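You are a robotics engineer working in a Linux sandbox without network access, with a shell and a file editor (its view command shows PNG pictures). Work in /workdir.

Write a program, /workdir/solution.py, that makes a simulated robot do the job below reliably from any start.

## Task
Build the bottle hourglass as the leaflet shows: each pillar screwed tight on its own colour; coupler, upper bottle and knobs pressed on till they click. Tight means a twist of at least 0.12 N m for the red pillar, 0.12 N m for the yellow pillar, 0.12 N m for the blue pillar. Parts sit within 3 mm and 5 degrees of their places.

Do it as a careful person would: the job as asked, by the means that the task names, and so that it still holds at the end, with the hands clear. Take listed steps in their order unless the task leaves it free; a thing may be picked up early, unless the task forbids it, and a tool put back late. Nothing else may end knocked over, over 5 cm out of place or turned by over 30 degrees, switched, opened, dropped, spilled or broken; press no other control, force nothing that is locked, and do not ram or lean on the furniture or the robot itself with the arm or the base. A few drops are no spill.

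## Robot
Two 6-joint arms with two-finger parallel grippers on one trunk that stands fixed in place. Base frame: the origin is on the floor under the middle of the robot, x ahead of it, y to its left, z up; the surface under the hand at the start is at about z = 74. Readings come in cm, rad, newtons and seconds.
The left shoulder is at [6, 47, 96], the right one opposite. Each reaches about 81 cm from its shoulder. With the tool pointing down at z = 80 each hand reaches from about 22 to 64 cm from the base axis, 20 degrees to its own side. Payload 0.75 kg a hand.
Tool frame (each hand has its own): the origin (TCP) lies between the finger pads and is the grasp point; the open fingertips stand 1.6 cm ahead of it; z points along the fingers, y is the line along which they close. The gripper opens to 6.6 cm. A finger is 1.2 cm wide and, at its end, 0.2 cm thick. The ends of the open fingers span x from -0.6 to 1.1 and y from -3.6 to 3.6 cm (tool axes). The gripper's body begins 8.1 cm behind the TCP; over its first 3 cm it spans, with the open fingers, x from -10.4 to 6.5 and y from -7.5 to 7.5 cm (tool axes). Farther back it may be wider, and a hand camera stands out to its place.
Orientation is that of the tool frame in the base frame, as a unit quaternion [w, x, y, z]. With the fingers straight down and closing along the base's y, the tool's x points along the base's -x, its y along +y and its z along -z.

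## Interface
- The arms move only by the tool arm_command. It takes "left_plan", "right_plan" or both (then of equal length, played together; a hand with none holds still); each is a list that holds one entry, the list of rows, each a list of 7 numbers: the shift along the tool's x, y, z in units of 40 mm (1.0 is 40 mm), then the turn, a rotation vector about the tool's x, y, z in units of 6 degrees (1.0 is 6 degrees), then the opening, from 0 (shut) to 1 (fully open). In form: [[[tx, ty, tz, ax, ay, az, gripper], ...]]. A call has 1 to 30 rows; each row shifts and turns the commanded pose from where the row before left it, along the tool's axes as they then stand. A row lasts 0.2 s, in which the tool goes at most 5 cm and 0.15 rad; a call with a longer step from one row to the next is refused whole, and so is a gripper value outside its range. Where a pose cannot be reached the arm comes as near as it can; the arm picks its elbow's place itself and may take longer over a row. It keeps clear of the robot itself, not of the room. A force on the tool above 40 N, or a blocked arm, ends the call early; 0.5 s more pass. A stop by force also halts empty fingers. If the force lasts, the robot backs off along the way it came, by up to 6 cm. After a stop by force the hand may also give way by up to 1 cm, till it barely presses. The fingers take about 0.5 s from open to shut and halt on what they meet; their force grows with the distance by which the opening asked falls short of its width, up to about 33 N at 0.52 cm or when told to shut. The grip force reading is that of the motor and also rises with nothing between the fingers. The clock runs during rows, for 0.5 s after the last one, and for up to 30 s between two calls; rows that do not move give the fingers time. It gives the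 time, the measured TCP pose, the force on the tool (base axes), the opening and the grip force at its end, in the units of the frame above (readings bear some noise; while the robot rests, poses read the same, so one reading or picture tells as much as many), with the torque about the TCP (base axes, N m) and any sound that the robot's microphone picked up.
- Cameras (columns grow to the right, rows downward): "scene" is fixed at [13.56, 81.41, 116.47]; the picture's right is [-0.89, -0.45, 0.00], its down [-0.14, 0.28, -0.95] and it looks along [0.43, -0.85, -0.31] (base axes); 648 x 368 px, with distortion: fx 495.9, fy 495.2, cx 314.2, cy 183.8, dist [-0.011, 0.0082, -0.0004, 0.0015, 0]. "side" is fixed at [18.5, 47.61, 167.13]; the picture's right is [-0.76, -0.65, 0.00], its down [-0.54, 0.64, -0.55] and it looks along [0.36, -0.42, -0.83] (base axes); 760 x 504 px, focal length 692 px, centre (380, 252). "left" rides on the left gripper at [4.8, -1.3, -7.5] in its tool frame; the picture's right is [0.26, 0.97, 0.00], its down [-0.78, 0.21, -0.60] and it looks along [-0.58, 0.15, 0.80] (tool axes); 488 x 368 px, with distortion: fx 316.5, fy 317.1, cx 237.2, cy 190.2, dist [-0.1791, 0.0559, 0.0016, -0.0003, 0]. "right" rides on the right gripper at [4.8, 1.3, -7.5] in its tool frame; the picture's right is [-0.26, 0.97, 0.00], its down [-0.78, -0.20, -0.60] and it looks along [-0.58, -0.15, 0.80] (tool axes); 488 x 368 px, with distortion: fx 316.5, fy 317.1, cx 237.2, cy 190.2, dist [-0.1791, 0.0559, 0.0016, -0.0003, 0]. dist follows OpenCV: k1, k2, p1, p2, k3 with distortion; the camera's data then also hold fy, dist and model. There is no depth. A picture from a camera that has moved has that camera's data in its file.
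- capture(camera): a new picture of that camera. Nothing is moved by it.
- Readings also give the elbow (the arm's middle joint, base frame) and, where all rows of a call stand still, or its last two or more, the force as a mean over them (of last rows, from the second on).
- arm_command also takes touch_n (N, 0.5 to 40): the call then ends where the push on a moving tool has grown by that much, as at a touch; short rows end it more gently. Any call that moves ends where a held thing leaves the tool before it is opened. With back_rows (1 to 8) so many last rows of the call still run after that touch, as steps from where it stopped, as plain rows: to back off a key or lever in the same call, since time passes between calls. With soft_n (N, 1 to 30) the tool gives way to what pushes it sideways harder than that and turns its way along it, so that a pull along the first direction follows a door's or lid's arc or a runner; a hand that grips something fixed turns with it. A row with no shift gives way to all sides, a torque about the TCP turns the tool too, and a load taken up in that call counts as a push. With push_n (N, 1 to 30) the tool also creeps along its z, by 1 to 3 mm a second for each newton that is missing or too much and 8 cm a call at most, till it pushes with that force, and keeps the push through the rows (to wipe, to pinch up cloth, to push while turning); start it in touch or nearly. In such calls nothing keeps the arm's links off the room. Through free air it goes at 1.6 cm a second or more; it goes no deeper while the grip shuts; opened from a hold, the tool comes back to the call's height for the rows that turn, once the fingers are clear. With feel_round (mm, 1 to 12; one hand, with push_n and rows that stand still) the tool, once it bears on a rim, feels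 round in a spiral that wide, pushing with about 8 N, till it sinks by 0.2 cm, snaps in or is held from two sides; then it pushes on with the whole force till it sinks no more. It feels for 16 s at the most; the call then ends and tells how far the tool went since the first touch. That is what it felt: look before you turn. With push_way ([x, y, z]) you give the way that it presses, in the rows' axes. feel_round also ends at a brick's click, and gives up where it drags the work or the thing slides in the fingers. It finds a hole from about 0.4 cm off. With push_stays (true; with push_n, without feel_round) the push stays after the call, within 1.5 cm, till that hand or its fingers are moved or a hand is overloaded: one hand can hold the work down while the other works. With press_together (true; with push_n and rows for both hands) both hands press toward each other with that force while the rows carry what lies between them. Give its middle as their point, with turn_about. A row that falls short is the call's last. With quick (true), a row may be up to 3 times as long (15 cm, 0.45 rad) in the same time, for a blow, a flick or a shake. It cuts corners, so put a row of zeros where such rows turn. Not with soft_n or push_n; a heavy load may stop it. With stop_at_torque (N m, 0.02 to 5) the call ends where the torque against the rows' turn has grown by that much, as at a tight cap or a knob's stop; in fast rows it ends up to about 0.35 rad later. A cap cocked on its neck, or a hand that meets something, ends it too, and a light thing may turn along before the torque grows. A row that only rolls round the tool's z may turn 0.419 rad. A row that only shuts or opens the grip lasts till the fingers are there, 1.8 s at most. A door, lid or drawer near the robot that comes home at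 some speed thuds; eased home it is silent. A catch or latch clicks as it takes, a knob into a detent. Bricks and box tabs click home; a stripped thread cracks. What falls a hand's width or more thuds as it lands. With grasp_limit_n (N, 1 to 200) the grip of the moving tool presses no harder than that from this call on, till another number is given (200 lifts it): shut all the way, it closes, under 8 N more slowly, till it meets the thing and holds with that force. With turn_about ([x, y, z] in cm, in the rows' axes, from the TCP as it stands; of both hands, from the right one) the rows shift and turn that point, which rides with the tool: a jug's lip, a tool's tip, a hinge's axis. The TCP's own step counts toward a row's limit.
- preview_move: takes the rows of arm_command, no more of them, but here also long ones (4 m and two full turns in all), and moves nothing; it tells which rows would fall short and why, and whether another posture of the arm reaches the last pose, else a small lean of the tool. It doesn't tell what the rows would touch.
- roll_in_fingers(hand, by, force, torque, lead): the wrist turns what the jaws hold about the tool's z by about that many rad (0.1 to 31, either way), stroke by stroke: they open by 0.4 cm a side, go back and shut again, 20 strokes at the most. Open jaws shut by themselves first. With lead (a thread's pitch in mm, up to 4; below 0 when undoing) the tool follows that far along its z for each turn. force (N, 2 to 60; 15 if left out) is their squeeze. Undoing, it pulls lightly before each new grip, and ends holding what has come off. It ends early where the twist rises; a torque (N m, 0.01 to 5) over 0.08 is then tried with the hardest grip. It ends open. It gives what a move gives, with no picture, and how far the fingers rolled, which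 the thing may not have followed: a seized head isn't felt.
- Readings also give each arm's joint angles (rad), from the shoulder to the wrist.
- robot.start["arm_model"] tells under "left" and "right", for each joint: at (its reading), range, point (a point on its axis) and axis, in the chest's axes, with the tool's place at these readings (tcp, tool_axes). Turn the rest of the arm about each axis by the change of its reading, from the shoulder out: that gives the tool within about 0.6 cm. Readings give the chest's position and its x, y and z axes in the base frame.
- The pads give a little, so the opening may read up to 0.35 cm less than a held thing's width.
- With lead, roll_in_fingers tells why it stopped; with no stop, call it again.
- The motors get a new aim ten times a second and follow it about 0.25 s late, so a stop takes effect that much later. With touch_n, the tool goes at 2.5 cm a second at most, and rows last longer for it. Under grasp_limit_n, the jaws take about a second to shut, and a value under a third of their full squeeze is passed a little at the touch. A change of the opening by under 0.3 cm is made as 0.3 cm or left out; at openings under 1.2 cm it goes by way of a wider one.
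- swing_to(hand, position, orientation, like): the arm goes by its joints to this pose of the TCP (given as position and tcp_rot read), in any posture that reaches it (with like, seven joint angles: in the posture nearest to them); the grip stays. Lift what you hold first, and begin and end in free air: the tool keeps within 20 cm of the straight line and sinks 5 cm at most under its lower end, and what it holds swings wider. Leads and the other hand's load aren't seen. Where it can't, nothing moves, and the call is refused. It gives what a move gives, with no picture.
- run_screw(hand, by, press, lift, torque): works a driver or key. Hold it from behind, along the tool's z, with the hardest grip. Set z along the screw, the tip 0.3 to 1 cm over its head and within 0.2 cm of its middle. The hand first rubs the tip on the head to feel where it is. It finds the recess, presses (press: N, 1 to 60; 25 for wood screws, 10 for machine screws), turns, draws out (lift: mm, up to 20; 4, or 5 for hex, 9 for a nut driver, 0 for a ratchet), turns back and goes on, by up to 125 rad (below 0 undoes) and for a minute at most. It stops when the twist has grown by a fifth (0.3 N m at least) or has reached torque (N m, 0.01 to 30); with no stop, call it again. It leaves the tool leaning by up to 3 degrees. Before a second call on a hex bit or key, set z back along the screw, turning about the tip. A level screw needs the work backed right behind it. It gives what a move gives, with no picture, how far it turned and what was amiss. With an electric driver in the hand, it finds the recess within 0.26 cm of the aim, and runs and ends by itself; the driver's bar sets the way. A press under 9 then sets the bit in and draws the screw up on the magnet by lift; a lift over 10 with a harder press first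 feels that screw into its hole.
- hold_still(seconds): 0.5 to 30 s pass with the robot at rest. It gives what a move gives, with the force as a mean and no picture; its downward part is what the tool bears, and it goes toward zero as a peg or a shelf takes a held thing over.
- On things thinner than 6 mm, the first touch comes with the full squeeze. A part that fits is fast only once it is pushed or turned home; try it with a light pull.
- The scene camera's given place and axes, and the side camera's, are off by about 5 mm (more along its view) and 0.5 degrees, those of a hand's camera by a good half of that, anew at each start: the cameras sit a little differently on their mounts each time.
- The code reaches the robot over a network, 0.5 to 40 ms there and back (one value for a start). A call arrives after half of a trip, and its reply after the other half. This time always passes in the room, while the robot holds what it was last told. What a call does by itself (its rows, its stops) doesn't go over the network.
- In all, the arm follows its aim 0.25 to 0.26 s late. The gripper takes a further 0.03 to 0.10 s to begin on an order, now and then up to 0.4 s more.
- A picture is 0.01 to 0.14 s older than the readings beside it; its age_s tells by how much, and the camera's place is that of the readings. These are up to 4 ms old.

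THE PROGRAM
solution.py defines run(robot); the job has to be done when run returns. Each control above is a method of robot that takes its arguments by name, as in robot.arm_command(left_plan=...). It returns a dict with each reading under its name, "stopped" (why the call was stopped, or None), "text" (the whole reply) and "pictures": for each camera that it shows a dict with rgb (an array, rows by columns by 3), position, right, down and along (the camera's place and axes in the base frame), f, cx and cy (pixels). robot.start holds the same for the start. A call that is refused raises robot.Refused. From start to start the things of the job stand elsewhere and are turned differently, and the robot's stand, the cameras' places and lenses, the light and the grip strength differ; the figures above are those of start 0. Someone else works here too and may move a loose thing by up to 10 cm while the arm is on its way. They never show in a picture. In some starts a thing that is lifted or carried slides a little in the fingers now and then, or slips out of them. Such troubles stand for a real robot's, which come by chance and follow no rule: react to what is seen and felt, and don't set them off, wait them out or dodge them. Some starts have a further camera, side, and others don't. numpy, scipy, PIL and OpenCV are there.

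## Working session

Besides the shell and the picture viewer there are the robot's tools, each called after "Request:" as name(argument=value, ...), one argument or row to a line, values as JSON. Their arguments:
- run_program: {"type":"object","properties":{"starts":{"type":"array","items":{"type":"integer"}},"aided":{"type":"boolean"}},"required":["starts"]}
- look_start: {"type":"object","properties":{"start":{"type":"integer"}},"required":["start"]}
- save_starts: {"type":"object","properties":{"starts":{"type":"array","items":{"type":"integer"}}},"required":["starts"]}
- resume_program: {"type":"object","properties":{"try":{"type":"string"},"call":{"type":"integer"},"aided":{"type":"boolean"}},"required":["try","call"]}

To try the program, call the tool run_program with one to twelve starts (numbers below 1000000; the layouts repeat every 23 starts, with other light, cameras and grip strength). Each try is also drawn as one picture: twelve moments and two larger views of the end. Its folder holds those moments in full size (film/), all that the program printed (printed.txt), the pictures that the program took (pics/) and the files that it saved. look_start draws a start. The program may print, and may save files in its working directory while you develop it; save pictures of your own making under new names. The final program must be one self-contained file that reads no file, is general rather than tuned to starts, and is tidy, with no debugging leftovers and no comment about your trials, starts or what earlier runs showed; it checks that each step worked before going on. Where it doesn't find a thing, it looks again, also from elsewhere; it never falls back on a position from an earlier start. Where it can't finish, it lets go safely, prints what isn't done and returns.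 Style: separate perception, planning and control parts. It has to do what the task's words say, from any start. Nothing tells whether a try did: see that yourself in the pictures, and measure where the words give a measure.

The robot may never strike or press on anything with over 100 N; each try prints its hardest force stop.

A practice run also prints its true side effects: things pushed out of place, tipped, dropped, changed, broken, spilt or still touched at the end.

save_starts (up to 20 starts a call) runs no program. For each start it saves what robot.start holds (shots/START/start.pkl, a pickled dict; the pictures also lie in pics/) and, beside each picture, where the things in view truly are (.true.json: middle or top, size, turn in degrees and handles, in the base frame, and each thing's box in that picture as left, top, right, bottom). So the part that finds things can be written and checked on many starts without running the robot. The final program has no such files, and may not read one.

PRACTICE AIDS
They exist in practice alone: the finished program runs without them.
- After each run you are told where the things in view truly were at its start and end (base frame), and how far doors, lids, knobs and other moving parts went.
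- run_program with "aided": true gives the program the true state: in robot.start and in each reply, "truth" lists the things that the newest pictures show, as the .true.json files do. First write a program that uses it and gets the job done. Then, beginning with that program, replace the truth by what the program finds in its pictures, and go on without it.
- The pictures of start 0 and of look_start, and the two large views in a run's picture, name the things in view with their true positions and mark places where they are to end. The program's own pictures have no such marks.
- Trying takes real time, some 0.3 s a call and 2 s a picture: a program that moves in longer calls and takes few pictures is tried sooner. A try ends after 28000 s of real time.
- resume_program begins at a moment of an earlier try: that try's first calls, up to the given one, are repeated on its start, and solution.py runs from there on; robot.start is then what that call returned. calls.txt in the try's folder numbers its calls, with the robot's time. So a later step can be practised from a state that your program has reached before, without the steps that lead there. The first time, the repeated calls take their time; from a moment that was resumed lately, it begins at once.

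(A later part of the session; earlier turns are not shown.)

```bash
cd /workdir && cat src/50_planning.py src/55_parts.py
```

```text
# ======================================================================================
# Planning
# ======================================================================================

# The least gap between a hand and other things: as a rule, and as a last resort.
ROOMY, GRAZING = 0.08, -0.15
CHANCE = np.random.default_rng(0)


@dataclass
class Load:
    """What a hand has between its fingers: their opening, and a shape with its pose in the tool frame."""

    opening: float
    shape: object = None
    pose: np.ndarray = None
    lean: float = np.pi

    def upright(self, tool):
        return self.shape is None or tilt_of(tool @ self.pose) <= self.lean


class Space:
    """The room that one arm has among obstacles. The cage between the pillars is no free air, but it may be entered.

    The merits of stances in it are scattered by `whim`, so that a plan that has failed is not made again and again.
    """

    FAR, SAFE, FREE = 3.0, 2.2, 1.5
    FOREARM = np.outer(np.arange(4, 32, 3), UP)
    LEVERS = np.array([40, 40, 30, 10, 15, 8])

    def __init__(self, arm, obstacles, whim=0.0):
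        self.arm, self.bodies, self.whim = arm, list(obstacles), whim
        self.obstacles = [(body.shape, inverse(body.pose)) for body in obstacles]
        corners = [transform(body.pose, body.shape.points) for body in obstacles]
        self.low = np.array([c.min(0) for c in corners]) - self.FAR
        self.high = np.array([c.max(0) for c in corners]) + self.FAR

    def solid(self):
        return Space(self.arm, [body for body in self.bodies if body.shape is not CAGE])

    def gaps(self, postures, load, table=True):
        """The least distance to the obstacles and the table at each posture, up to FAR."""
        cloud, padding = self.arm.gripper.cloud(load.opening)
        if load.shape is not None:
            cloud = np.vstack([cloud, transform(load.pose, load.shape.points)])
        padding = np.r_[padding, np.zeros(len(cloud) - len(padding)), np.full(len(self.FOREARM), 4.5)]
        links = [self.arm.links(q) for q in postures]
        points = np.array([np.vstack([transform(tool, cloud), transform(forearm, self.FOREARM)])
                           for _, forearm, tool in links], np.float32)
        gaps = np.minimum((points[..., 2] - padding).min(1) - TABLE * table, self.FAR)
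        lows, highs = points.min(1) - 2, points.max(1) + 2
        for (shape, into), low, high in zip(self.obstacles, self.low, self.high):
            near = np.flatnonzero(np.all((highs > low) & (lows < high), axis=1))
            if len(near):
                within = np.all(np.abs(points[near] - (low + high) / 2) < (high - low) / 2 + padding[:, None], axis=2)
                rows, columns = np.nonzero(within)
                distances = shape.distance(transform(into, points[near[rows], columns])) - padding[columns]
                np.minimum.at(gaps, near[rows], distances)
        return gaps

    def in_free_air(self, q, load):
        """Whether a hand is well clear of all things, with nothing but its load between its fingers."""
        return self.gaps([q], load)[0] >= self.FREE and self.gaps([q], Load(0.3))[0] >= 1.0

    def way_out(self, q, load, lift=0.0, ways=()):
        """The roomiest way from a tight spot into free air: up by `lift`, then along a line or two.

        It gives the least gap on the way and the postures, from q on.
        """
        pose = self.arm.true_pose(q)
        lifted = shifted(pose, lift * UP)
        rise = self.arm.line(q, [lifted]) if lift else []
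        if rise is None:
            return -np.inf, []
        rise = [q] + rise
        start, back = self.solid.gaps(rise, Load(load.opening)).min(), -pose[:3, 2]
        flat = unit(back * [1, 1, 0] + 0.05 * UP)
        choices = [[19 * way] for way in (back, unit(back + UP), flat, *ways)]
        best = -np.inf, -np.inf, []
        for shifts in choices + [[26 * UP], [0.7 * flat + UP, 0.7 * flat + 26 * UP]]:
            traced = self.arm.trace(rise[-1], [shifted(lifted, shift) for shift in shifts], 1.2)
            line, gaps, count = [], np.zeros(0), 0
            while not count and gaps.min(initial=np.inf) > max(best[0] - 0.1, 0):
                more = [p for p in itertools.islice(traced, 4) if p is not None]
                if not more:
                    break
                line, gaps = line + more, np.r_[gaps, self.solid.gaps(more, load)]
                count = next((k + 1 for k in range(max(len(line) - len(more), 1), len(line))
                              if gaps[k] >= self.FREE and self.in_free_air(line[k], load)), 0)
            if count:
                least = min(start, gaps[:count].min())
                merit = min(least, 1.0) + 0.1 * min(gaps[:count].min(), 1.0) - 0.008 * count
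                if merit > best[0]:
                    best = merit, least, rise + line[:count]
        return best[1:]

    def swing_path(self, start, end):
        return list(np.linspace(start, end, int(np.abs(end - start) @ self.LEVERS / 2.5) + 2))

    def detours(self, q):
        """Postures like q, drawn up and back."""
        pose = self.arm.read_pose(q)
        inward = unit((self.arm.shoulder - pose[:3, 3]) * [1, 1, 0])
        found = [q]
        for up, back in list(itertools.product((0, 5, 12, 22), (0, 7, 17)))[1:]:
            via = np.r_[self.arm.nearest_reading(shifted(pose, up * UP + back * inward), q)[:3], q[3:]]
            via[4] -= (via[1:3] - q[1:3]).sum() * np.cos(q[3])
            if np.any(via != q) and self.arm.allows(via):
                found.append(via)
        return found

    def stopovers(self, start, end, load):
        """Raised postures in free air, scattered between two others."""
        low, high = np.minimum(start, end) - 0.3, np.maximum(start, end) + 0.3
        low[[1, 2, 4]], high[[1, 2, 4]] = (-0.4, 1.0, min(low[4], -0.3)), (0.5, 2.2, max(high[4], 0.8))
        found = [q for q in np.random.default_rng(0).uniform(low, high, (400, 6))
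                 if self.arm.allows(q) and load.upright(self.arm.true_pose(q))][:60]
        return [q for q, gap in zip(found, self.gaps(found, load)) if gap >= self.FAR][:30] if found else []

    def route(self, start, end, load):
        """The postures to swing through from start to end, or None."""
        ends = [(self.arm.true_pose(q)[:3, 3], gap) for q, gap in zip((start, end), self.gaps([start, end], load))]
        stops = [end] + self.detours(start) + self.detours(end)[1:]

        @functools.cache
        def clear(i, j):
            path = self.swing_path(stops[i], stops[j])
            poses = np.array([self.arm.true_pose(q) for q in path])
            needed = np.minimum(self.SAFE, np.min([min(gap, self.FREE) - 0.3 + 0.15 * np.linalg.norm(
                poses[:, :3, 3] - place, axis=1) for place, gap in ends], axis=0))
            return (all(map(load.upright, poses)) and np.all(self.gaps(path[::4], load) >= needed[::4])
                    and np.all(self.gaps(path, load) >= needed))

        for _ in range(2):
            lengths = np.abs(np.array(stops)[:, None] - stops) @ self.LEVERS + 15
            for _ in range(250):
                towards, chain = dijkstra(lengths, indices=0, return_predecessors=True)[1], [1]
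                while chain[-1] > 0:
                    chain.append(towards[chain[-1]])
                if chain[-1] < 0:
                    break
                legs = [tuple(sorted(leg)) for leg in zip(chain, chain[1:])]
                blocked = next((leg for leg in legs[:1] + legs[::-1] if not clear(*leg)), None)
                if blocked is None:
                    return [stops[k] for k in chain[1:]]
                lengths[blocked] = lengths[blocked[::-1]] = 0
            stops += self.stopovers(start, end, load)
        return None


@dataclass
class Grip:
    """A way to hold a part: the tool's pose in the part's frame, the width there and the opening to come with."""

    pose: np.ndarray
    width: float
    opening: float
    drawback: float = 0.0


def grips(spot, pitches, width, opening, depth=0.0, azimuth=0.0, across=0.35, drawback=0.0):
    """Grips on a spot of a part, `depth` ahead of the TCP and `across` along its x; the first pitch is liked best."""
    return [Grip(make_pose(spot, leaning(azimuth, pitch * DEG)) @ make_pose([-across, 0, -depth]),
                 width, opening, drawback + 0.004 * abs(pitch - pitches[0])) for pitch in pitches]


@dataclass
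class Stance:
    """A posture at a part, with the ways between it and free air, each starting at that posture."""

    merit: float
    q: np.ndarray
    loaded: list
    empty: list


def best_stance(space, shape, pose, grip, lift, opening, ways=(), least=ROOMY):
    """Finds the best turn round a part's axis at which to take it from a pose or leave it there."""
    held = Load(grip.width, shape if grip.width else None, inverse(grip.pose))
    turns = np.arange(shape.symmetry) * 2 * np.pi / shape.symmetry
    postures = [q for angle in turns for q in space.arm.postures(pose @ make_pose(rotation=about_z(angle)) @ grip.pose)
                if abs(q[3]) < 2.4]
    if not postures:
        return None
    gaps = np.minimum(space.solid.gaps(postures, Load(opening)), space.solid.gaps(postures, Load(grip.width)))
    strains = [space.arm.strain(q) for q in postures] + space.whim * CHANCE.random(len(postures))
    merits = np.minimum(gaps, 1.0) - strains
    around = Space(space.arm, space.bodies + [Body("part", shape, pose)])
    best = None
    for k in [k for k in np.argsort(-merits) if gaps[k] > least][:6]:
        if best and best.merit > merits[k] - 0.05:
            break
        loaded_gap, loaded = space.way_out(postures[k], held, lift, ways)
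        empty_gap, empty = around.way_out(postures[k], Load(opening), 0, ways)
        gap = min(loaded_gap, gaps[k], empty_gap + 0.7)
        merit = min(gap, 1.0) - strains[k]
        if min(loaded_gap, empty_gap + 0.15) > least and (best is None or merit > best.merit):
            best = Stance(merit, postures[k], loaded, empty)
    return best


def view_postures(arm, target, distance, swerve, elevation, roll, dodge=9 * DEG):
    """The postures from which the camera looks at a target, swerved from the shoulder's line to it.

    The target lies by `dodge` off the middle of the picture, on the side away from the fingers.
    """
    along = about_z(heading(target - arm.shoulder) + swerve * DEG) @ about_y(elevation * DEG)[:, 0]
    down = unit(UP - along * along[2])
    axes = np.c_[np.cross(down, along), down, along] @ about_z((roll - 15 * arm.side) * DEG) @ turn([-dodge, 0, 0])
    postures = arm.postures(make_pose(target - distance * along, axes) @ inverse(arm.true_mount()))
    return [q for q in postures if abs(q[3]) < 2.2 and abs(q[5]) < 2.7]


def nearest_view(space, target, least_distance, swerve, elevation, roll, load):
    """The posture in free air that has such a view from the least distance, or None."""
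    postures = [q for distance in least_distance * 1.09 ** np.arange(11)
                for q in view_postures(space.arm, target, distance, swerve, elevation, roll)]
    return next((q for q in postures if space.gaps([q], load)[0] > space.SAFE + 0.2), None)


HOVER = 0.6
FIRM_PUSH = 29
TIGHT_PILLAR = 1.45
FINGERTIPS = np.array([0.35, 0, 1.5])
KNURL = 17 * UP


@dataclass(eq=False)
class Part(Body):
    """A part of the leaflet: its seat in the foot's frame, the side whose hand fits it, and how it does so.

    `grips` serve for fitting it and `handles` for only moving it. The part goes onto its base by `depth`, under
    a push of `force`, and slides the last `drop` by its own weight; carried, it may tilt by `lean`.
    """

    seat: np.ndarray = None
    base: Body = None
    side: int = LEFT
    grips: list = None
    handles: list = None
    depth: float = 0.0
    force: float = 8.0
    clicks: bool = False
    lean: float = np.pi
    drop: float = 0.0


def handles(height, width, depth):
    """Grips round a turned part at a height, from all directions."""
    return grips([0, 0, height], (0, 20, -20, 40, -40, 55, -55, 70, -70, 85, -85), width, min(width + 1.4, 6.6), depth)


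def leaflet(foot):
    """The parts in the order in which they go on the foot."""
    parts = []

    def add(name, shape, height, base, side, holds, spare_holds, depth, spot=(0, 0), **push):
        parts.append(Part(name, shape, None, make_pose([*spot, height]), base, side, holds, spare_holds, depth, **push))
        return parts[-1]

    steep, posts = (60, 50, 70, 40, 80), list(zip(PILLAR_COLOURS, PILLAR_SPOTS))
    holds = (grips([0, 0, 10.3], (25, 15, 35, 45), 1.3, 3.4, 0.2)
             + grips([0, 0, 10.3], (25, 12, 38), 1.3, 3.4, 0.95, drawback=0.4))
    pillars = [add(f"{colour} pillar", PILLARS[colour], 1.75, foot, LEFT, holds, handles(10.3, 1.3, 0.95), 0.45, spot)
               for colour, spot in posts]
    holds = [grip for y in (2.45, -2.45) for grip in grips([0.15, y, 2.5], (29, 27, 32), 0.4, 1.3, 0.6)]
    cup = add("lower cup", LOWER_CUP, 1.35, foot, RIGHT, holds, handles(1.6, 5.25, 1.1), 0.85)
    holds = grips([0, 0, 8.1], (20, 10, 30), 1.7, 2.6, 0.3)
    sand = add("sand bottle", SAND_BOTTLE, 2.64, cup, RIGHT, holds, handles(3.6, 4.2, 0.6), 1.0, lean=0.5)
    holds = grips([0, 0, 2.1], (27, 25, 30, 22), 2.6, 3.3, 0.9)
    coupler = add("coupler", COUPLER, 10.24, sand, RIGHT, holds, handles(1.5, 2.6, 0.9), 1.4, force=FIRM_PUSH, clicks=True)
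    holds = grips([0, 0, 7.9], steep, 4.2, 5.2, 0.6)
    empty = add("empty bottle", EMPTY_BOTTLE, 11.84, coupler, RIGHT, holds, handles(5.4, 4.2, 0.6), 1.4, force=FIRM_PUSH, clicks=True)
    holds = grips([0, 0, 1.95], steep, 1.2, 2.6, 1.25)
    lid = add("upper cup", UPPER_CUP, 19.84, empty, RIGHT, holds, handles(0.8, 5.25, 1.25), 1.0)
    holds = [grip for way in (0, np.pi) for grip in grips([2.9, 0, 0.5], (65, 55, 75, 45, 85), 2.1, 3.6, 1.25, way)]
    add("yoke", YOKE, 21.34, lid, LEFT, holds, holds, 2.8)
    holds = (grips([0, 0, 0.35], (70, 60, 80, 50), 1.8, 3.2, 1.44, across=0.6)
             + grips([0, 0, 0.42], (55, 48, 42, 65), 1.8, 2.6, 1.44, across=0.78, drawback=0.3))
    for (colour, spot), pillar in zip(posts, pillars):
        add(f"collar on the {colour} pillar", COLLAR, 22.34, pillar, LEFT, holds, holds, 1.8, spot, drop=0.4)
    holds = (grips([0, 0, 1.1], (65, 55, 75, 45, 35, 25, 15, 5), 2.0, 3.4, 1.05)
             + grips([0, 0, 1.05], (60, 50, 42, 70), 2.0, 2.9, 1.25, across=0.65, drawback=0.3))
    for (colour, spot), pillar in zip(posts, pillars):
        add(f"knob on the {colour} pillar", KNOB, 23.14, pillar, LEFT, holds, handles(1.05, 2.0, 1.15), 1.0, spot,
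            force=FIRM_PUSH, clicks=True)
    return parts


@dataclass
class Transfer:
    """The grip, stance and opening for taking a part, and where to rest it if it cannot go to its seat at once."""

    merit: float
    grip: Grip
    stance: Stance
    opening: float
    rest: np.ndarray = None


def gaps_of_frame(foot):
    """The level ways out between the pillars."""
    return [foot.pose[:3, :3] @ level((60 + 120 * k) * DEG) for k in range(3)]


def seating_stance(space, part, grip, foot, least=ROOMY):
    return best_stance(space, part.shape, shifted(foot.pose @ part.seat, part.drop * UP), grip,
                       part.depth - part.drop + HOVER, grip.opening, gaps_of_frame(foot), least)


def still_fits(space, way, motion, opening):
    """Whether a way out, moved a little, can still be gone and leaves the hand about as much room as before."""
    arm, fingers = space.arm, Load(opening)
    poses = [motion @ arm.true_pose(q) for q in way]
    change = difference(poses[0], arm.true_pose(way[0]))
    if np.linalg.norm(change[:3]) > 0.8 or np.linalg.norm(change[3:]) > 0.12 or arm.line(way[-1], poses[::-1], 0.3) is None:
        return False
    moved = [arm.nearest_posture(pose, q, 0.3) for pose, q in zip(poses, way)]
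    return np.all(space.solid.gaps(moved, fingers) > np.minimum(space.solid.gaps(way, fingers), 0.8) - 0.25)


def takings(space, part, pose, holds, foot, least):
    """The ways to take a part from a pose by each of some grips, with the fingers wide open where there is room."""
    on_frame = np.linalg.norm((pose - foot.pose)[:2, 3]) < FOOT.radius
    lift = part.depth + HOVER if on_frame else 3.0 if part.shape.height > 12 else 2.0
    for grip in holds:
        found = []
        for opening in (min(max(grip.opening, grip.width + 1.9), 6.6), grip.opening):
            stance = best_stance(space, part.shape, pose, grip, lift, opening, gaps_of_frame(foot) * int(on_frame), least)
            if stance is not None:
                found.append(Transfer(0.5 * stance.merit - grip.drawback + 0.1 * (opening - grip.opening), grip, stance, opening))
                if stance.merit > 0.5:
                    break
        if found:
            yield max(found, key=lambda transfer: transfer.merit)


def transfers(space, part, pose, foot, least=ROOMY):
    """The ways to take a part from a pose straight to its seat."""
    for transfer in takings(space, part, pose, part.grips, foot, least):
        seating = seating_stance(space, part, transfer.grip, foot)
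        if seating is not None:
            transfer.merit += seating.merit
            yield transfer


def resting_places(space, part):
    """Poses in which a part can rest at a handy, free spot: standing, then tilted as it is, then lying."""
    spots = np.array(list(itertools.product(range(32, 61), part.side * np.arange(8, 43), [TRAY_FLOOR + 0.3])))
    room = np.min([shape.distance(transform(into, spots)) for body, (shape, into) in zip(space.bodies, space.obstacles)
                   if body.name != "tray floor"], axis=0) - max(part.shape.radius, part.shape.height / 2)
    merits = np.minimum(room, 5) - 0.15 * np.abs(np.linalg.norm((spots - space.arm.shoulder)[:, :2], axis=1) - 44)
    standing = [np.eye(3)] * (part.shape not in PILLARS.values())
    tilts = [tilt_of(part.pose)] * int(part.shape is KNOB and tilt_of(part.pose) > 1) or [np.pi / 2]
    lying = [about_z(k * np.pi / 4) @ about_y(tilt) for tilt in tilts for k in range(8) if part.shape is not YOKE]
    for _ in range(2):
        spot = spots[np.argmax(merits)]
        merits[np.linalg.norm(spots - spot, axis=1) < 7] = -np.inf
        for rotation in standing + lying:
            yield resting(part.shape, rotation, spot, floor_under(spot, space.bodies))


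def resting_stance(space, part, pose, grip):
    return best_stance(space, part.shape, pose, grip, 2.0, min(grip.width + 1.2, 6.6))


def plan_transfer(space, part, foot, least=ROOMY):
    """The best way to take a part from where it lies to its seat or, failing that, to a better rest; or None."""
    direct = max(transfers(space, part, part.pose, foot, least), key=lambda transfer: transfer.merit, default=None)
    if direct is not None:
        return direct
    moves = sorted(takings(space, part, part.pose, part.handles, foot, least), key=lambda transfer: -transfer.merit)
    halfway = None
    for pose in resting_places(space, part) if moves else []:
        move = next((move for move in moves if resting_stance(space, part, pose, move.grip)), None)
        if move is not None and any(transfers(space, part, pose, foot)):
            return replace(move, rest=pose)
        if move is not None and halfway is None and tilt_of(pose) < tilt_of(part.pose) - 1:
            halfway = replace(move, rest=pose)
    return halfway


def way_onto(space, body, foot, radii, pitches, opening=0):
    """The postures from fingertips just over the top of a body, at one of some radii, out into free air."""
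    speck, best = tube(0.1, 0, 0.1, "wood"), (-np.inf, None)
    for rank, (radius, pitch) in enumerate(itertools.product(radii, pitches)):
        grip = grips([-radius, 0, 0.9 + body.shape.height], [pitch], 0, 0, FINGERTIPS[2])[0]
        stance = best[0] < 0.3 - 0.05 * rank and best_stance(space, speck, body.pose, grip, 0, opening, gaps_of_frame(foot))
        if stance and stance.merit - 0.05 * rank > best[0]:
            best = stance.merit - 0.05 * rank, stance.empty if opening else stance.loaded
    if best[1] is None:
        raise NoWay(f"the {space.arm.name} hand cannot reach the top of the {body.name}")
    return best[1]


def way_to_knurl(space, pillar):
    """The postures from upright fingers at both sides of a pillar's knurl out into free air."""
    knurl = transform(pillar.pose, KNURL)
    inward = unit((space.arm.shoulder - knurl) * [1, 1, 0])
    q = space.arm.nearest_posture(make_pose(knurl, leaning(heading(-inward), np.pi / 2)), np.zeros(6))
    way = [] if q is None else space.way_out(q, Load(3.6), 0, [unit(inward + rise * UP) for rise in (0, 0.6, 1.5)])[1]
    if not way:
        raise NoWay(f"the {pillar.name} is out of reach from above")
    return way


def onto(pose, target, shape):
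    """The least motion that takes a shape from a pose to one that looks the same as the target."""
    rotation = aligning(pose[:3, 2], target[:3, 2])
    if isinstance(shape, Plate):
        twist = heading((target[:3, :3].T @ rotation @ pose[:3, :3])[:, 0])
        rotation = turn(-target[:3, 2] * wrapped(twist, 2 * np.pi / shape.symmetry)) @ rotation
    middle = transform(pose, shape.middle)
    return make_pose(transform(target, shape.middle) - rotation @ middle, rotation)


def watching_postures(space, points, occluders, load, elevations):
    """Two postures from which a camera sees some points well, from different sides."""
    views, target = [], points.mean(0)
    for swerve, elevation in itertools.product(range(-60, 61, 20), elevations):
        q = nearest_view(space, target, 12, swerve, elevation, 0, load)
        if q is not None:
            eye = (space.arm.true_pose(q) @ space.arm.true_mount())[:3, 3]
            seen = 1 - hidden(points, eye, occluders, 0.2).mean()
            views.append(((seen + 0.05) ** 2 / np.linalg.norm(eye - target) * np.cos(elevation * DEG), heading(eye - target), q))
    pair = max(itertools.combinations(views, 2), default=views,
               key=lambda ab: ab[0][0] * ab[1][0] * (abs(np.sin(ab[0][1] - ab[1][1])) + 0.05))
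    return [q for _, _, q in sorted(pair, key=lambda view: view[0])]


def foot_path(foot, things, shoulder):
    """Where to slide the foot's middle, step by step, so that a hand can stand upright over each pillar."""
    cells = np.stack(np.meshgrid(np.arange(27, 64, 0.5), np.arange(-20, 20, 0.5), indexing="ij"), axis=-1)
    points = np.vstack([transform(body.pose, body.shape.points)[:, :2] for body in things if body is not foot])
    room = KDTree(points).query(cells)[0] - FOOT.radius
    pillars = transform(foot.pose, at_height(PILLAR_SPOTS, 0))[:, :2] - foot.pose[:2, 3]
    reach = np.linalg.norm(cells[..., None, :] + pillars - shoulder[:2], axis=-1).max(-1)
    costs = 0.3 * (np.maximum(reach - 53, 0) ** 2 + np.maximum(4 - room, 0) ** 2 + np.maximum(32 - cells[..., 0], 0) ** 2
                   + 0.2 * np.maximum(cells[..., 1] - 4, 0) ** 2)
    tolls, ends = 0.01 + 0.003 * np.maximum(4 - room, 0) ** 3, costs
    for _ in range(150):
        costs = np.minimum(ends, tolls + np.minimum(minimum_filter(costs, footprint=[[0, 1, 0], [1, 0, 1], [0, 1, 0]]),
                                                    minimum_filter(costs, 3) + 0.4 * tolls))
    path = [np.unravel_index(np.linalg.norm(cells - foot.pose[:2, 3], axis=-1).argmin(), costs.shape)]
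    while costs[path[-1]] < ends[path[-1]]:
        around = itertools.product(*[range(max(k - 1, 0), min(k + 2, n)) for k, n in zip(path[-1], costs.shape)])
        path.append(min(around, key=lambda cell: costs[cell]))
    return uniform_filter1d(np.array([cells[cell] for cell in path]), 7, axis=0, mode="nearest")
```

```bash
cd /workdir && cat src/65_rig.py src/70_looking.py src/90_run.py
```

```text
class Rig:
    """Both hands, and what is known of the things round them.

    The frame is the foot with all that is on it; loose are the pillars and knobs that are not yet tight or clicked.
    """

    UNSEEN = Body("all that may stand on the table", box((18, 100), (-80, 80), (0, 99)), np.eye(4))

    def __init__(self, robot):
        self.left, self.right = self.hands = [Hand(robot, name, robot.start) for name in ("left", "right")]
        self.left.other, self.right.other = self.right, self.left
        self.calibration = Calibration([hand.arm for hand in self.hands])
        self.foot, self.setbacks = Body("foot", FOOT), 0
        self.parts = leaflet(self.foot)
        self.frame, self.trays, self.unseen = [self.foot], [], [self.UNSEEN]
        self.loose = {part for part in self.parts if part.shape in (KNOB, *PILLARS.values())}

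    @property
    def things(self):
        return [body for body in [self.foot, *self.trays, *self.parts] if body.pose is not None]

    def hand_for(self, part):
        return self.left if part.side == LEFT else self.right

    def space(self, hand, without=(), alone=False):
        things = [body for body in self.things if body is not hand.held and body not in without]
        things += [Body("cage", CAGE, self.foot.pose)] * (len(self.frame) > 2)
        return Space(hand.arm, ROOM + self.unseen + things + ([] if alone else hand.other.bodies()), 0.25 * min(self.setbacks, 3))

    def travel(self, hand, q, beyond=(), first=True):
        """Swings a hand through free air to a posture.

        If it has the first right, the other one makes way, also for the postures beyond.
        """
        if first and Space(hand.arm, hand.other.bodies()).gaps([q, *beyond], hand.load, False).min() < Space.FAR:
            self.park(hand.other)
        route = self.space(hand).route(hand.goal, q, hand.load)
        if route is None and first:
            self.park(hand.other)
            route = self.space(hand).route(hand.goal, q, hand.load)
        if route is None:
            raise NoWay(f"there is no free way for the {hand.name} hand")
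        for posture in route:
            hand.swing(posture)

    def park(self, hand):
        spot = np.array([30, 33 * hand.arm.side, 108])
        q = hand.arm.nearest_posture(make_pose(spot, leaning(heading(spot - hand.arm.shoulder), 70 * DEG)), np.zeros(6))
        hand.withdraw()
        if np.abs(q - hand.goal).max() > 0.1:
            self.travel(hand, q, first=False)

    def open(self, hand, opening=Hand.FULL_OPENING):
        """Sets the opening of empty fingers, at a place where they have the room."""
        if hand.held is None and opening != hand.opening:
            if self.space(hand).gaps([hand.q], Load(opening))[0] < 1.2:
                self.park(hand)
            hand.grip(opening)

    def view(self, hand, target, distance, swerve=0, elevation=60, roll=0):
        """A picture of a place, or None if the hand cannot take it so."""
        self.open(hand)
        q = nearest_view(self.space(hand, alone=True), np.array(target, float), distance, swerve, elevation, roll, hand.load)
        if q is None:
            return None
        try:
            self.travel(hand, q)
        except NoWay:
            return None
        return hand.shoot()

    def move_frame(self, foot_pose):
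        motion = foot_pose @ np.linalg.inv(self.foot.pose)
        for body in self.frame:
            body.pose = motion @ body.pose


HIGH_VIEWS = ((0, 55, 0), (30, 50, 40), (0, 65, 90), (20, 70, 150), (0, 40, 0), (-30, 50, -40), (0, 65, -90))
LOW_VIEWS = ((0, 45, 0), (40, 35, 20), (-30, 35, -20), (0, 55, 90), (10, 70, -140), (0, 70, 150))
CLOSE_VIEWS = ((25, 45, 0), (-25, 45, 0), (0, 60, 0), (0, 35, 0), (0, 75, 150), (50, 35, 0), (-50, 35, 0))
ROUND_VIEWS = ((55, 35, 0), (-55, 35, 0), (0, 80, 150))
UNSURE = 0.36
OWN_CAMERA = np.array([0.01] * 3 + [0.02 * DEG] * 3)


def calibrate(rig, hand, views, distance, moved=False):
    """Looks at the foot from several sides, which tells where it is and how the arm errs; gives the sightings' count."""
    foot, calibration, count = rig.foot, rig.calibration, 0
    for view in views:
        picture = rig.view(hand, [50, -4, 76] if foot.pose is None else foot.middle, distance, *view)
        pose = None if picture is None else find_foot(picture, [])
        if pose is None:
            continue
        if foot.pose is None:
            foot.pose = pose
        if not calibration.places or moved or np.linalg.norm((pose - calibration.foot_pose)[:3, 3]) > 4:
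            calibration.new_place(pose)
            moved = False
        rig.move_frame(pose)
        count += calibration.add(picture, [foot], rig.frame)
        rig.move_frame(calibration.foot_pose)
    return count


def find_frame(rig, hand):
    """Looks for the frame till it is seen, farther and farther from where it last stood."""
    if calibrate(rig, hand, HIGH_VIEWS[:2], 24, moved=True):
        return
    for target in itertools.product((50, 34, 62), (0, -18, 18), [TABLE]):
        picture = rig.view(hand, target, 30)
        pose = None if picture is None else find_foot(picture, [])
        if pose is not None:
            rig.foot.pose = pose if rig.foot.pose is None else rig.foot.pose
            rig.move_frame(pose)
            if calibrate(rig, hand, HIGH_VIEWS[:2], 24, moved=True):
                return
    raise Setback("the foot is not to be seen")


def overview(rig, hand, area, swerve=0):
    """Pictures that cover an area of the table."""
    ticks = [np.linspace(low + 7, high - 7, int((high - low) / 17) + 1) for low, high in area]
    pictures = []
    for k, x in enumerate(ticks[0]):
        for y in ticks[1][::1 - 2 * (k % 2)]:
            reach = np.hypot(x - hand.arm.shoulder[0], y - hand.arm.shoulder[1])
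            pictures.append(rig.view(hand, [x, y, 75], 28, swerve, np.clip(112 - reach, 42, 75) - abs(swerve) / 3))
    return [picture for picture in pictures if picture is not None]


def survey(rig, hand):
    """Finds the tray and the parts on a hand's side."""
    side = hand.arm.side
    area, tray = [(31, 71), sorted((2 * side, 50 * side))], []
    missing = [part for part in rig.parts if part.side == side]
    for swerve in (0, 25, -25):
        pictures = overview(rig, hand, area, swerve)
        if not tray:
            tray = find_tray(pictures, side, rig.things)
            rig.trays += tray
        find_parts(pictures, missing, area, rig.things)
        missing = [part for part in missing if part.pose is None]
        if tray and not missing:
            break


def look_closely(rig, hand, part):
    """Whether a loose part is where it was thought to be; if so, its pose is now known closely."""
    def take(views, count):
        shots = (rig.view(hand, part.middle, 11 + 0.7 * part.shape.height, *view) for view in views)
        return list(itertools.islice(filter(None, shots), count))

    pictures = take(np.roll(CLOSE_VIEWS, -rig.setbacks, axis=0), 2)
    found = len(pictures) > 0 and examine(pictures, part, rig.things) > 0.45
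    if found and part.shape is KNOB and tilt_of(part.pose) > 0.1:
        found = examine(pictures + take(ROUND_VIEWS, 3), part, rig.things) > 0.45
    return found


def search(rig, hand, part):
    """Finds a loose part: where it was last seen, round that place, or anywhere."""
    areas = [[(24, 72), sorted((-6 * part.side, 50 * part.side))], [(24, 72), (-26, 26)]]
    if part.pose is not None:
        if look_closely(rig, hand, part):
            return
        areas.insert(0, [(middle - 16, middle + 16) for middle in part.middle[:2]])
    for area, swerve in zip(areas + areas, [0] * len(areas) + [25] * len(areas)):
        part.pose = None
        rig.unseen = [Body("the lost part", box((18, 100), (-80, 80), (0, TRAY_FLOOR + part.shape.height)), np.eye(4))]
        try:
            pictures = overview(rig, hand, area, swerve)
        finally:
            rig.unseen = []
        find_parts(pictures, [part], area, rig.things)
        if part.pose is not None and look_closely(rig, hand, part):
            return
    part.pose = None
    raise Setback(f"the {part.name} is not to be seen")


def sight_part(rig, hand, part):
    """Finds a loose part just ahead of the fingers; gives the motion by which it is off."""
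    before, guess = part.pose, Guess([part], np.array([0.4, 0.4, 0.12, 0.01, 0.01, 0.02]))
    picture = hand.shoot()
    for reach in (28, 2):
        Fit([picture], [guess], rig.things, OWN_CAMERA).run(reach)
    if share_found(guess) < 0.35:
        part.pose = before
        if len(guess.support) > 25:
            raise Setback(f"the {part.name} is no longer where it was")
    return part.pose @ inverse(before)


def find_in_fingers(pictures, hand, things, spread):
    """Tries the held part turned in the fingers and slid down in them, and keeps what suits the pictures best."""
    part, pinch, axes = hand.held, transform(hand.pose, FINGERTIPS), hand.pose[:3, :3]
    down, start = unit(axes[:, 1] * axes[2, 1] - UP), hand.pose @ hand.hold
    trials = [Guess([Body(part.name, part.shape, shifted(turned_about(start, pinch, turn(axes[:, 1] * angle * DEG)), slide * down))],
                    spread, pinch, axes)
              for angle in (0, -7, 7, -15, 15, -26, 26) for slide in np.arange(0, part.shape.height / 7, 0.8)]
    for guess in trials:
        copies = [copy.copy(picture) for picture in pictures]
        for reach in (16, 2):
            Fit(copies, [guess], [body for body in things if body is not part], OWN_CAMERA).run(reach)
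    part.pose = max(trials, key=lambda guess: np.sum(guess.support - 0.35)).bodies[0].pose


def sight_frame(rig, hand, watched=(), loose=()):
    """Measures the frame, loose parts on it and what the hand holds, all as they lie to that hand.

    `watched` are pictures by the other hand. It gives the guesses, the frame's first.
    """
    pictures = [hand.shoot(), *watched]
    cameras = np.array([OWN_CAMERA] + [1.5 * Fit.CAMERA_SPREAD] * len(watched))
    rig.move_frame(make_pose([*rig.foot.pose[:2, 3], TABLE], about_z(heading(rig.foot.pose[:, 0]))))
    guesses = [Guess(list(dict.fromkeys([*rig.frame, *loose])), np.array([0.35, 0.35, 0.1, 0.003, 0.003, 0.03]))]
    held = []
    if hand.held is not None:
        turns = [0.02, 0.06, 0.02] if hand.held.shape is not KNOB else [0.1 if watched else 0.003] * 3
        held = [Guess([hand.held], np.array([0.2, 0.05, 0.2, *turns]), hand.pose[:3, 3], hand.pose[:3, :3])]
    for reach in (28, 2):
        Fit(pictures, guesses + held, rig.things, cameras).run(reach)
    if held and share_found(held[0]) < 0.5:
        say('find_in_fingers', share_found(held[0]))
        find_in_fingers(pictures, hand, rig.things, held[0].spread)
        Fit(pictures, guesses + held, rig.things, cameras).run(2)
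    if loose:
        guesses[0].bodies = [body for body in rig.frame if body not in loose]
        guesses += [Guess([body], np.array([0.15, 0.15, 0.3, 0.02, 0.02, 0.02])) for body in loose]
        Fit(pictures, guesses + held, rig.things, cameras).run(12)
    if held and share_found(held[0]) > UNSURE:
        hand.hold = inverse(hand.pose) @ hand.held.pose
    say('sight', [(len(g.support), round(float(share_found(g)), 2)) for g in guesses + held])
    return guesses + held


def watch(rig, hand, postures):
    """Pictures by the other hand, from those of the postures that it can reach while this one keeps still."""
    pictures = []
    for q in postures:
        try:
            rig.travel(hand.other, q, first=False)
        except NoWay:
            continue
        pictures.append(hand.other.shoot())
    return pictures


def plan_watching(rig, hand, part):
    """Where the other hand can watch the lower end of a part without standing in this one's way out.

    A knob is watched from below, since only its hole shows how it leans.
    """
    rig.open(hand.other)
    far = hand.arm.nearest_posture(hand.way_out[-1], hand.q)
    room = rig.space(hand.other).bodies + ([] if far is None else hand.arm.bodies(far, hand.FULL_OPENING))
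    rim = transform(part.pose, part.shape.points[part.shape.points[:, 2] < 1.1])
    occluders = hand.bodies() + opaque([body for body in rig.things if body is not part])
    for elevations in [(-30, -18)] * (part.shape is KNOB and part is hand.held) + [(15, 30, 45)]:
        postures = watching_postures(Space(hand.other.arm, room), np.vstack([rim, rim - 0.4 * UP]), occluders,
                                     hand.other.load, elevations)
        if postures:
            break
    return postures


def run(robot):
    rig = Rig(robot)
    try:
        persist(rig, look_round)
        persist(rig, place_foot)
        for part in rig.parts:
            persist(rig, fit_up_to, part)
    except Setback:
        print("Not mounted:", ", ".join(part.name for part in rig.parts if part not in rig.frame) or "nothing")
        print("Not tight or clicked:", ", ".join(part.name for part in rig.parts if part in rig.loose) or "nothing")
    else:
        print("The hourglass is built.")
    with contextlib.suppress(Setback):
        persist(rig, clear_hands, tries=3)
```

```bash
cd /workdir && cat src/75_steps.py
```

```text
# ======================================================================================
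# The steps of the leaflet
# ======================================================================================

# Readings of the wrist, N m; up to 0.1 of them is its own friction.
SEATED_TWIST, TIGHT_TWIST = 0.17, 0.23


def look_round(rig):
    """Calibrates both arms on the foot and finds the trays and the parts."""
    for hand in rig.hands:
        if hand.pose[2, 3] < 106:
            hand.move(shifted(hand.pose, (107 - hand.pose[2, 3]) * UP))
    for hand in rig.hands:
        rig.park(hand.other)
        if calibrate(rig, hand, HIGH_VIEWS, 24) < 3:
            find_frame(rig, hand)
            calibrate(rig, hand, HIGH_VIEWS, 24)
    for hand in rig.hands:
        survey(rig, hand)
    rig.unseen = []


def slide_foot(rig, hand):
    """Slides the foot by its middle hole along its path."""
    way = way_onto(rig.space(hand, alone=True), rig.foot, rig.foot, [0], (74, 68, 62, 56, 50))
    rig.open(hand, 0)
    rig.travel(hand, way[-1], way)
    before = rig.foot.pose
    if share_found(sight_frame(rig, hand)[0]) < 0.45:
        raise Setback("the foot is no longer where it was")
    hand.go_in(way, rig.foot.pose @ inverse(before))
    if share_found(sight_frame(rig, hand)[0]) < UNSURE:
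        raise Setback("the foot is no longer where it was")
    hole, path = transform(rig.foot.pose, UP * FOOT.height), foot_path(rig.foot, rig.things, rig.left.arm.shoulder)
    entry = shifted(hand.pose, hole - transform(hand.pose, FINGERTIPS))
    for offset in at_height(np.vstack([np.zeros(2), circle(0.2, 4)]), 0):
        hand.land(shifted(entry, offset), FINGERTIPS, 0.8)
        start = hand.pose
        say('hole', offset, transform(start, FINGERTIPS) - hole)
        if transform(start, FINGERTIPS)[2] < hole[2] - 0.2:
            break
    else:
        raise Setback("the fingertips missed the hole in the foot")
    swivels = [about_z(heading([*spot, 0] - hand.arm.shoulder) - heading(hole - hand.arm.shoulder)) for spot in path]
    poses = [shifted(turned_about(start, hole, swivel), [*spot - hole[:2], 0]) for spot, swivel in zip(path, swivels)]
    hand.way_out = [poses[-1], shifted(poses[-1], 4 * UP)]
    hand.move(*poses[3:], poses[-1], pace=0.6, force=5 * unit([*path[-1] - path[0], 0]) - 7 * UP)
    say('slid', transform(hand.pose, FINGERTIPS) - [*path[-1], hole[2]])
    hand.relax()
    rig.move_frame(shifted(rig.foot.pose, (transform(hand.pose, FINGERTIPS) - hole) * [1, 1, 0]))


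def place_foot(rig):
    """Brings the foot to where the hands can work over it, and calibrates both arms there."""
    for _ in range(7):
        if np.linalg.norm(foot_path(rig.foot, rig.things, rig.left.arm.shoulder)[-1] - rig.foot.pose[:2, 3]) < 2:
            break
        hand = min(rig.hands, key=lambda hand: (hand.held is not None, np.linalg.norm(hand.arm.shoulder - rig.foot.middle)))
        try:
            slide_foot(rig, hand)
        except Setback as setback:
            print("Sliding the foot:", setback)
            say('SETBACK', setback)
        back_off(rig)
        find_frame(rig, hand)
    if len(rig.frame) == 1:
        for hand in rig.hands:
            calibrate(rig, hand, LOW_VIEWS, 16)


def release(hand, opening, way_out):
    hand.held = None
    hand.grip(opening)
    hand.way_out = hand.poses_at(way_out)
    hand.withdraw()


def set_down(rig, hand, poses):
    """Rests the held part at the first of some poses that the hand can give it."""
    part, space, grip = hand.held, rig.space(hand, alone=True), Grip(inverse(hand.hold), hand.width, hand.width + 1.2)
    stance = next(filter(None, (resting_stance(space, part, pose, grip) for pose in poses)), None)
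    if stance is None:
        raise NoWay(f"there is no place for the {part.name}")
    rig.travel(hand, stance.loaded[-1], stance.loaded + stance.empty)
    hand.go_in(stance.loaded)
    hand.move(shifted(hand.way_out[0], -0.15 * UP), pace=0.5, force=-UP)
    hand.relax()
    release(hand, grip.opening, stance.empty)


def put_away(rig, hand):
    if hand.held is not None:
        set_down(rig, hand, resting_places(rig.space(hand, alone=True), hand.held))


def take(rig, hand, part, transfer):
    """Grips a loose part and lifts it into free air."""
    stance, grip = transfer.stance, transfer.grip
    rig.open(hand, transfer.opening)
    rig.travel(hand, stance.empty[-1], stance.empty + stance.loaded)
    motion = sight_part(rig, hand, part)
    hand.go_in(stance.empty, motion)
    motion = sight_part(rig, hand, part) @ motion
    around = hand.poses_at([stance.q], motion)[0]
    hand.home_in(around, 0.1)
    if np.linalg.norm((hand.pose - around)[:3, 3]) > 0.4:
        raise Setback(f"something keeps the fingers from the {part.name}")
    hand.grip(0)
    say('took', part.name, hand.width, grip.width, round(np.arcsin(-grip.pose[2, 2]) / DEG), stance.merit)
    if not max(grip.width - 0.5, 0.3 * grip.width) < hand.width < grip.width + 0.6:
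        hand.grip(transfer.opening)
        raise Setback(f"the fingers missed the {part.name}")
    hand.held, hand.hold, hand.gripped = part, inverse(grip.pose), hand.width
    hand.way_out = hand.poses_at(stance.loaded, motion)
    hand.withdraw()


def pick(rig, hand, part):
    """Takes a part that has been found so that it can be seated; one that lies badly is first moved."""
    for _ in range(4):
        space = rig.space(hand, [part], alone=True)
        transfer = plan_transfer(space, part, rig.foot) or plan_transfer(space, part, rig.foot, GRAZING)
        if transfer is None:
            break
        take(rig, hand, part, transfer)
        if transfer.rest is None:
            return
        set_down(rig, hand, [transfer.rest])
        search(rig, hand, part)
    raise Setback(f"the {part.name} cannot be taken as it lies")


def target_of(rig, part):
    """The part's seat, over its base as that truly stands."""
    if part.base is rig.foot or part.shape is YOKE:
        return rig.foot.pose @ part.seat
    return part.base.pose @ inverse(part.base.seat) @ part.seat


def bring(rig, hand, part):
    """Carries the held part to just over its seat; gives the stance there."""
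    for _ in range(4):
        grip, space = Grip(inverse(hand.hold), hand.width, part.grips[0].opening), rig.space(hand, alone=True)
        stance = seating_stance(space, part, grip, rig.foot) or seating_stance(space, part, grip, rig.foot, GRAZING)
        if stance is None:
            put_away(rig, hand)
            raise Setback(f"the {part.name} cannot be seated as it is held")
        rig.travel(hand, stance.loaded[-1], stance.loaded + stance.empty)
        frame = sight_frame(rig, hand)[0]
        if len(frame.support) > 40 and share_found(frame) < UNSURE:
            find_frame(rig, hand.other)
            if len(rig.frame) <= 4:
                place_foot(rig)
            continue
        planned = hand.arm.true_pose(stance.q)
        motion = onto(planned @ hand.hold, shifted(rig.foot.pose @ part.seat, part.drop * UP), part.shape)
        say('bring', difference(motion @ planned, planned))
        if still_fits(rig.space(hand, alone=True), stance.loaded, motion, hand.width):
            hand.way_out = hand.poses_at(stance.loaded, motion)
            over = hand.way_out[0][2, 3] + part.depth - part.drop + HOVER - 0.1
            hand.move(*[pose for pose in hand.way_out[::-1] if pose[2, 3] > over], pace=0.8)
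            return stance
    raise Setback(f"the {part.name} was not brought to its seat")


def line_up(rig, hand, part, postures):
    """Measures the held part against its seat and turns it true, hovering."""
    bases = [part.base] * (part.base is not rig.foot)
    for _ in range(3):
        guesses = sight_frame(rig, hand, watch(rig, hand, postures), bases)
        postures.reverse()
        if min(share_found(guesses[0]), share_found(guesses[-1])) < UNSURE:
            raise Setback(f"the {part.name} is not seen over its seat")
        if bases and part.base is rig.frame[-1] and len(guesses[1].support) > 100 and share_found(guesses[1]) < 0.3:
            raise Setback(f"the {rig.frame.pop().name} has left its seat")
        motion = onto(part.pose, shifted(target_of(rig, part), (part.depth + HOVER) * UP), part.shape)
        if np.linalg.norm(turn_vector(motion[:3, :3])) < (0.12 if part.shape is KNOB else 0.06):
            return
        hand.move(motion @ hand.pose, pace=0.5)


def enter(rig, hand, part, postures):
    """Lowers the held part till it has begun to go on; where it rests on a rim, it is lined up and set down anew."""
    for scatter in (0, 0.04, 0.07):
        line_up(rig, hand, part, postures)
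        entry = onto(part.pose, shifted(target_of(rig, part), part.depth * UP), part.shape) @ hand.pose
        mouth, offset = hand.hold[:3, 3], CHANCE.normal(0, scatter, 3) * [1, 1, 0]
        hand.land(shifted(entry, offset), mouth, 0.45)
        miss = transform(hand.pose, mouth) - transform(entry, mouth)
        say('enter', offset, miss)
        if -0.25 < miss[2] < 0.3:
            hand.work_in(shifted(entry, offset - 0.4 * UP), mouth, 3, 0.5)
            say('stir', transform(hand.pose, mouth) - transform(entry, mouth), hand.force)
        if transform(hand.pose, mouth)[2] < transform(entry, mouth)[2] - 0.25:
            return
        hand.goal = hand.q
        hand.move(shifted(hand.pose, HOVER * UP), pace=0.5)
    raise Setback(f"the {part.name} does not go onto its seat")


def press(hand, home, point, most, clicks):
    """Pushes down at a pose, harder and harder, till a click is heard or a part without one is there; tells whether."""
    aim, hand.heard = home, ""
    for force in np.arange(2, most + 1, 3):
        if force < 6:
            hand.work_in(aim, point, force, 0.3)
        else:
            hand.push(aim, force)
        miss = (hand.pose - home)[:3, 3]
        done, sliding = hand.clicked if clicks else miss[2] < 0.15, miss[2] < -0.7
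        if done or sliding or force + 3 > most: say('press', force, miss, hand.force, hand.width, hand.heard)
        if done or sliding:
            break
        aim = shifted(aim, -0.7 * miss * [1, 1, 0])
        aim = shifted(home, np.clip((aim - home)[:3, 3], -0.5, 0.5))
    hand.relax()
    return done


def true_up(rig, hand, part):
    """Sets the held top of the stack of bottles upright over the middle of the foot."""
    for _ in range(2):
        guesses = sight_frame(rig, hand, [hand.other.shoot()])
        seat = rig.foot.pose @ part.seat
        motion = onto(part.pose, shifted(seat, (part.pose - seat)[2, 3] * UP), part.shape)
        shift = np.linalg.norm(transform(motion, part.middle) - part.middle)
        say('true_up', transform(motion, part.middle) - part.middle, turn_vector(motion[:3, :3]))
        if min(map(share_found, guesses)) < UNSURE or shift < 0.15 and tilt_of(motion) < 2.5 * DEG:
            return
        hand.work_in(motion @ hand.pose, hand.hold[:3, 3], 2, 0.2)
        hand.relax()


def sits(rig, hand, part, postures, leeway=0.25):
    """Whether a part is seen to sit at its seat; in doubt the other hand looks from elsewhere too."""
    pictures = []
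    for q in postures or [hand.other.q]:
        part.pose = rig.foot.pose @ part.seat
        pictures += watch(rig, hand, [q])
        guess = sight_frame(rig, hand, pictures, [part])[1]
        off = inverse(rig.foot.pose @ part.seat) @ part.pose
        say('seated', part.name, share_found(guess), off[:3, 3], tilt_of(off) / DEG)
        if share_found(guess) > 0.42 and np.linalg.norm(off[:2, 3]) < 0.3 and off[2, 3] < leeway and tilt_of(off) < 4 * DEG:
            return True
    return False


def mount(rig, part):
    """Takes a part to its seat, presses it home, lets go and checks that it sits."""
    hand = rig.hand_for(part)
    if hand.held is not part:
        put_away(rig, hand)
        search(rig, hand, part)
        if np.linalg.norm((part.pose - rig.foot.pose @ part.seat)[:3, 3]) < 0.8 and sits(rig, hand, part, []):
            rig.frame.append(part)
            return
        pick(rig, hand, part)
    stance = bring(rig, hand, part)
    postures = plan_watching(rig, hand, part)
    enter(rig, hand, part, postures)
    home = onto(part.pose, shifted(target_of(rig, part), part.drop * UP), part.shape) @ hand.pose
    with contextlib.suppress(Setback):
        if press(hand, home, hand.hold[:3, 3], part.force, part.clicks) and part.shape in (COUPLER, EMPTY_BOTTLE, UPPER_CUP):
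            true_up(rig, hand, part)
    if part.clicks and hand.clicked:
        rig.frame.append(part)
        rig.loose.discard(part)
    elif part.clicks and part.shape is not KNOB:
        raise Setback(f"the {part.name} does not click")
    release(hand, part.grips[0].opening, stance.empty)
    seen = sits(rig, hand, part, postures, 0.6 if part.clicks else 0.25)
    if part not in rig.frame:
        if not seen:
            raise Setback(f"the {part.name} does not sit")
        rig.frame.append(part)
    elif not seen:
        part.pose = rig.foot.pose @ part.seat


def press_on(rig, part):
    """Makes a knob click that has slid in the fingers instead, with the fingertips on its top."""
    hand, opening = rig.hand_for(part), 0.6
    way = way_onto(rig.space(hand, alone=True), part, rig.foot, [0], (85, 75, 65, 55), opening)
    rig.open(hand, opening)
    rig.travel(hand, way[-1], way)
    before = rig.foot.pose
    sight_frame(rig, hand)
    hand.go_in(way, rig.foot.pose @ inverse(before))
    if sits(rig, hand, part, plan_watching(rig, hand, part), 0.6):
        top = shifted(hand.pose, transform(part.pose, part.shape.height * UP) - transform(hand.pose, FINGERTIPS))
        hand.land(top, FINGERTIPS, 0.15)
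        if press(hand, top, FINGERTIPS, FIRM_PUSH, True):
            rig.loose.remove(part)
        say('top', hand.clicked)
        hand.move(hand.way_out[0], pace=0.5)
    hand.withdraw()
    if part in rig.loose:
        raise Setback(f"the {rig.frame.pop().name} does not click")
    part.pose = rig.foot.pose @ part.seat


def twist_stroke(rig, hand, pillar, chunks, limit, squeeze):
    """Takes the knurl anew and turns it clockwise, chunk by chunk, up to a twist; gives the greatest twist felt.

    The chunks are short, since a knurl that slips for long rolls out of the pads, and one that is held off the
    wrist's axis drags the foot about.
    """
    sight_part(rig, hand, pillar)
    hand.home_in(make_pose(transform(pillar.pose, KNURL), hand.arm.true_pose(hand.goal)[:3, :3]), 0.12)
    hand.grip(0, squeeze)
    start, width, peak = hand.pose[:3, 3], hand.width, 0.0
    if abs(width - 2.05) > 0.35:
        raise Setback("the fingers missed the knurl")
    for chunk in chunks:
        hand.roll(chunk)
        peak = max(peak, hand.twist)
        say('twist', hand.twist, hand.width, hand.pose[:3, 3] - start, round(hand.aim[5] - hand.q[5], 4))
        if peak > limit or hand.width < width - 0.15 or np.linalg.norm(hand.pose[:3, 3] - start) > 0.5:
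            break
    hand.grip(3.6)
    return peak


def screw_in(rig, hand, pillar):
    """Turns a pillar till it comes up hard, then slowly on till it is tight; tells whether it is."""
    for _ in range(10):
        hand.roll_to(-2.8)
        if twist_stroke(rig, hand, pillar, [(0.4, 0.2, 0.1)] * 8, SEATED_TWIST, 22) > SEATED_TWIST:
            hand.roll_to(-0.4)
            if twist_stroke(rig, hand, pillar, [(0.08, 0.07)] * 5, TIGHT_TWIST + 0.09, 25) > TIGHT_TWIST:
                return True
    return False


def tighten(rig, pillar):
    """Screws a pillar in from above, stroke by stroke, while the other hand holds the foot down."""
    hand, holder = rig.left, rig.right
    way = way_to_knurl(rig.space(hand, alone=True), pillar)
    swept = [body for roll in np.linspace(-2.8, 2.8, 8) for body in hand.arm.bodies(way[0] + np.eye(6)[5] * roll, 3.6)]
    room = Space(holder.arm, rig.space(holder, alone=True).bodies + swept + hand.arm.bodies(way[-1], 3.6))
    descent = way_onto(room, rig.foot, rig.foot, (2.5, 4, 5), (30, 36, 27))
    rig.open(holder, 0)
    rig.travel(holder, descent[-1], descent)
    before = rig.foot.pose
    if share_found(sight_frame(rig, holder)[0]) < UNSURE:
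        find_frame(rig, holder)
        raise Setback("the foot is no longer where it was")
    holder.go_in(descent, rig.foot.pose @ inverse(before))
    holder.move(shifted(holder.pose, -0.9 * UP), pace=0.5, force=-19 * UP)
    say('holder', holder.force, transform(inverse(rig.foot.pose) @ holder.pose, FINGERTIPS))
    rig.move_frame(before)
    rig.open(hand, 3.6)
    rig.travel(hand, way[-1], first=False)
    hand.go_in(way, sight_part(rig, hand, pillar))
    tight = screw_in(rig, hand, pillar)
    if tight:
        pillar.seat = make_pose([*pillar.seat[:2, 3], TIGHT_PILLAR])
        rig.loose.remove(pillar)
    pillar.pose = rig.foot.pose @ pillar.seat
    hand.roll_to(0)
    hand.withdraw()
    holder.move(holder.way_out[0], pace=0.5)
    sight_frame(rig, holder, [hand.shoot()])
    holder.withdraw()
    rig.park(holder)
    if not tight:
        raise Setback(f"the {pillar.name} does not get tight")


def back_off(rig):
    """Brings both hands into free air; fingers that hold something fixed let go first."""
    for hand in rig.hands:
        for _ in range(3):
            try:
                if hand.held is None and hand.width > hand.opening + 0.3:
                    hand.grip(hand.width + 1.0)
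                hand.withdraw()
                break
            except Setback as setback:
                print("Backing off:", setback)
                hand.way_out = [hand.pose, hand.pose @ make_pose([0, 0, -3])]
        hand.way_out = []


def persist(rig, step, *arguments, tries=8):
    """Does a step; after a setback the hands back off and it is begun anew."""
    for rig.setbacks in range(tries):
        try:
            return step(rig, *arguments)
        except Setback as setback:
            print("Setback:", setback)
            say('RETRY', setback)
            back_off(rig)
            if rig.setbacks == tries - 1:
                raise


def fit_up_to(rig, last):
    """Mounts and tightens whatever is not done yet, up to a part."""
    for part in rig.parts[:rig.parts.index(last) + 1]:
        if part not in rig.frame:
            mount(rig, part)
        if part in rig.loose:
            (press_on if part.clicks else tighten)(rig, part)


def clear_hands(rig):
    for hand in rig.hands:
        put_away(rig, hand)
        rig.park(hand)
```

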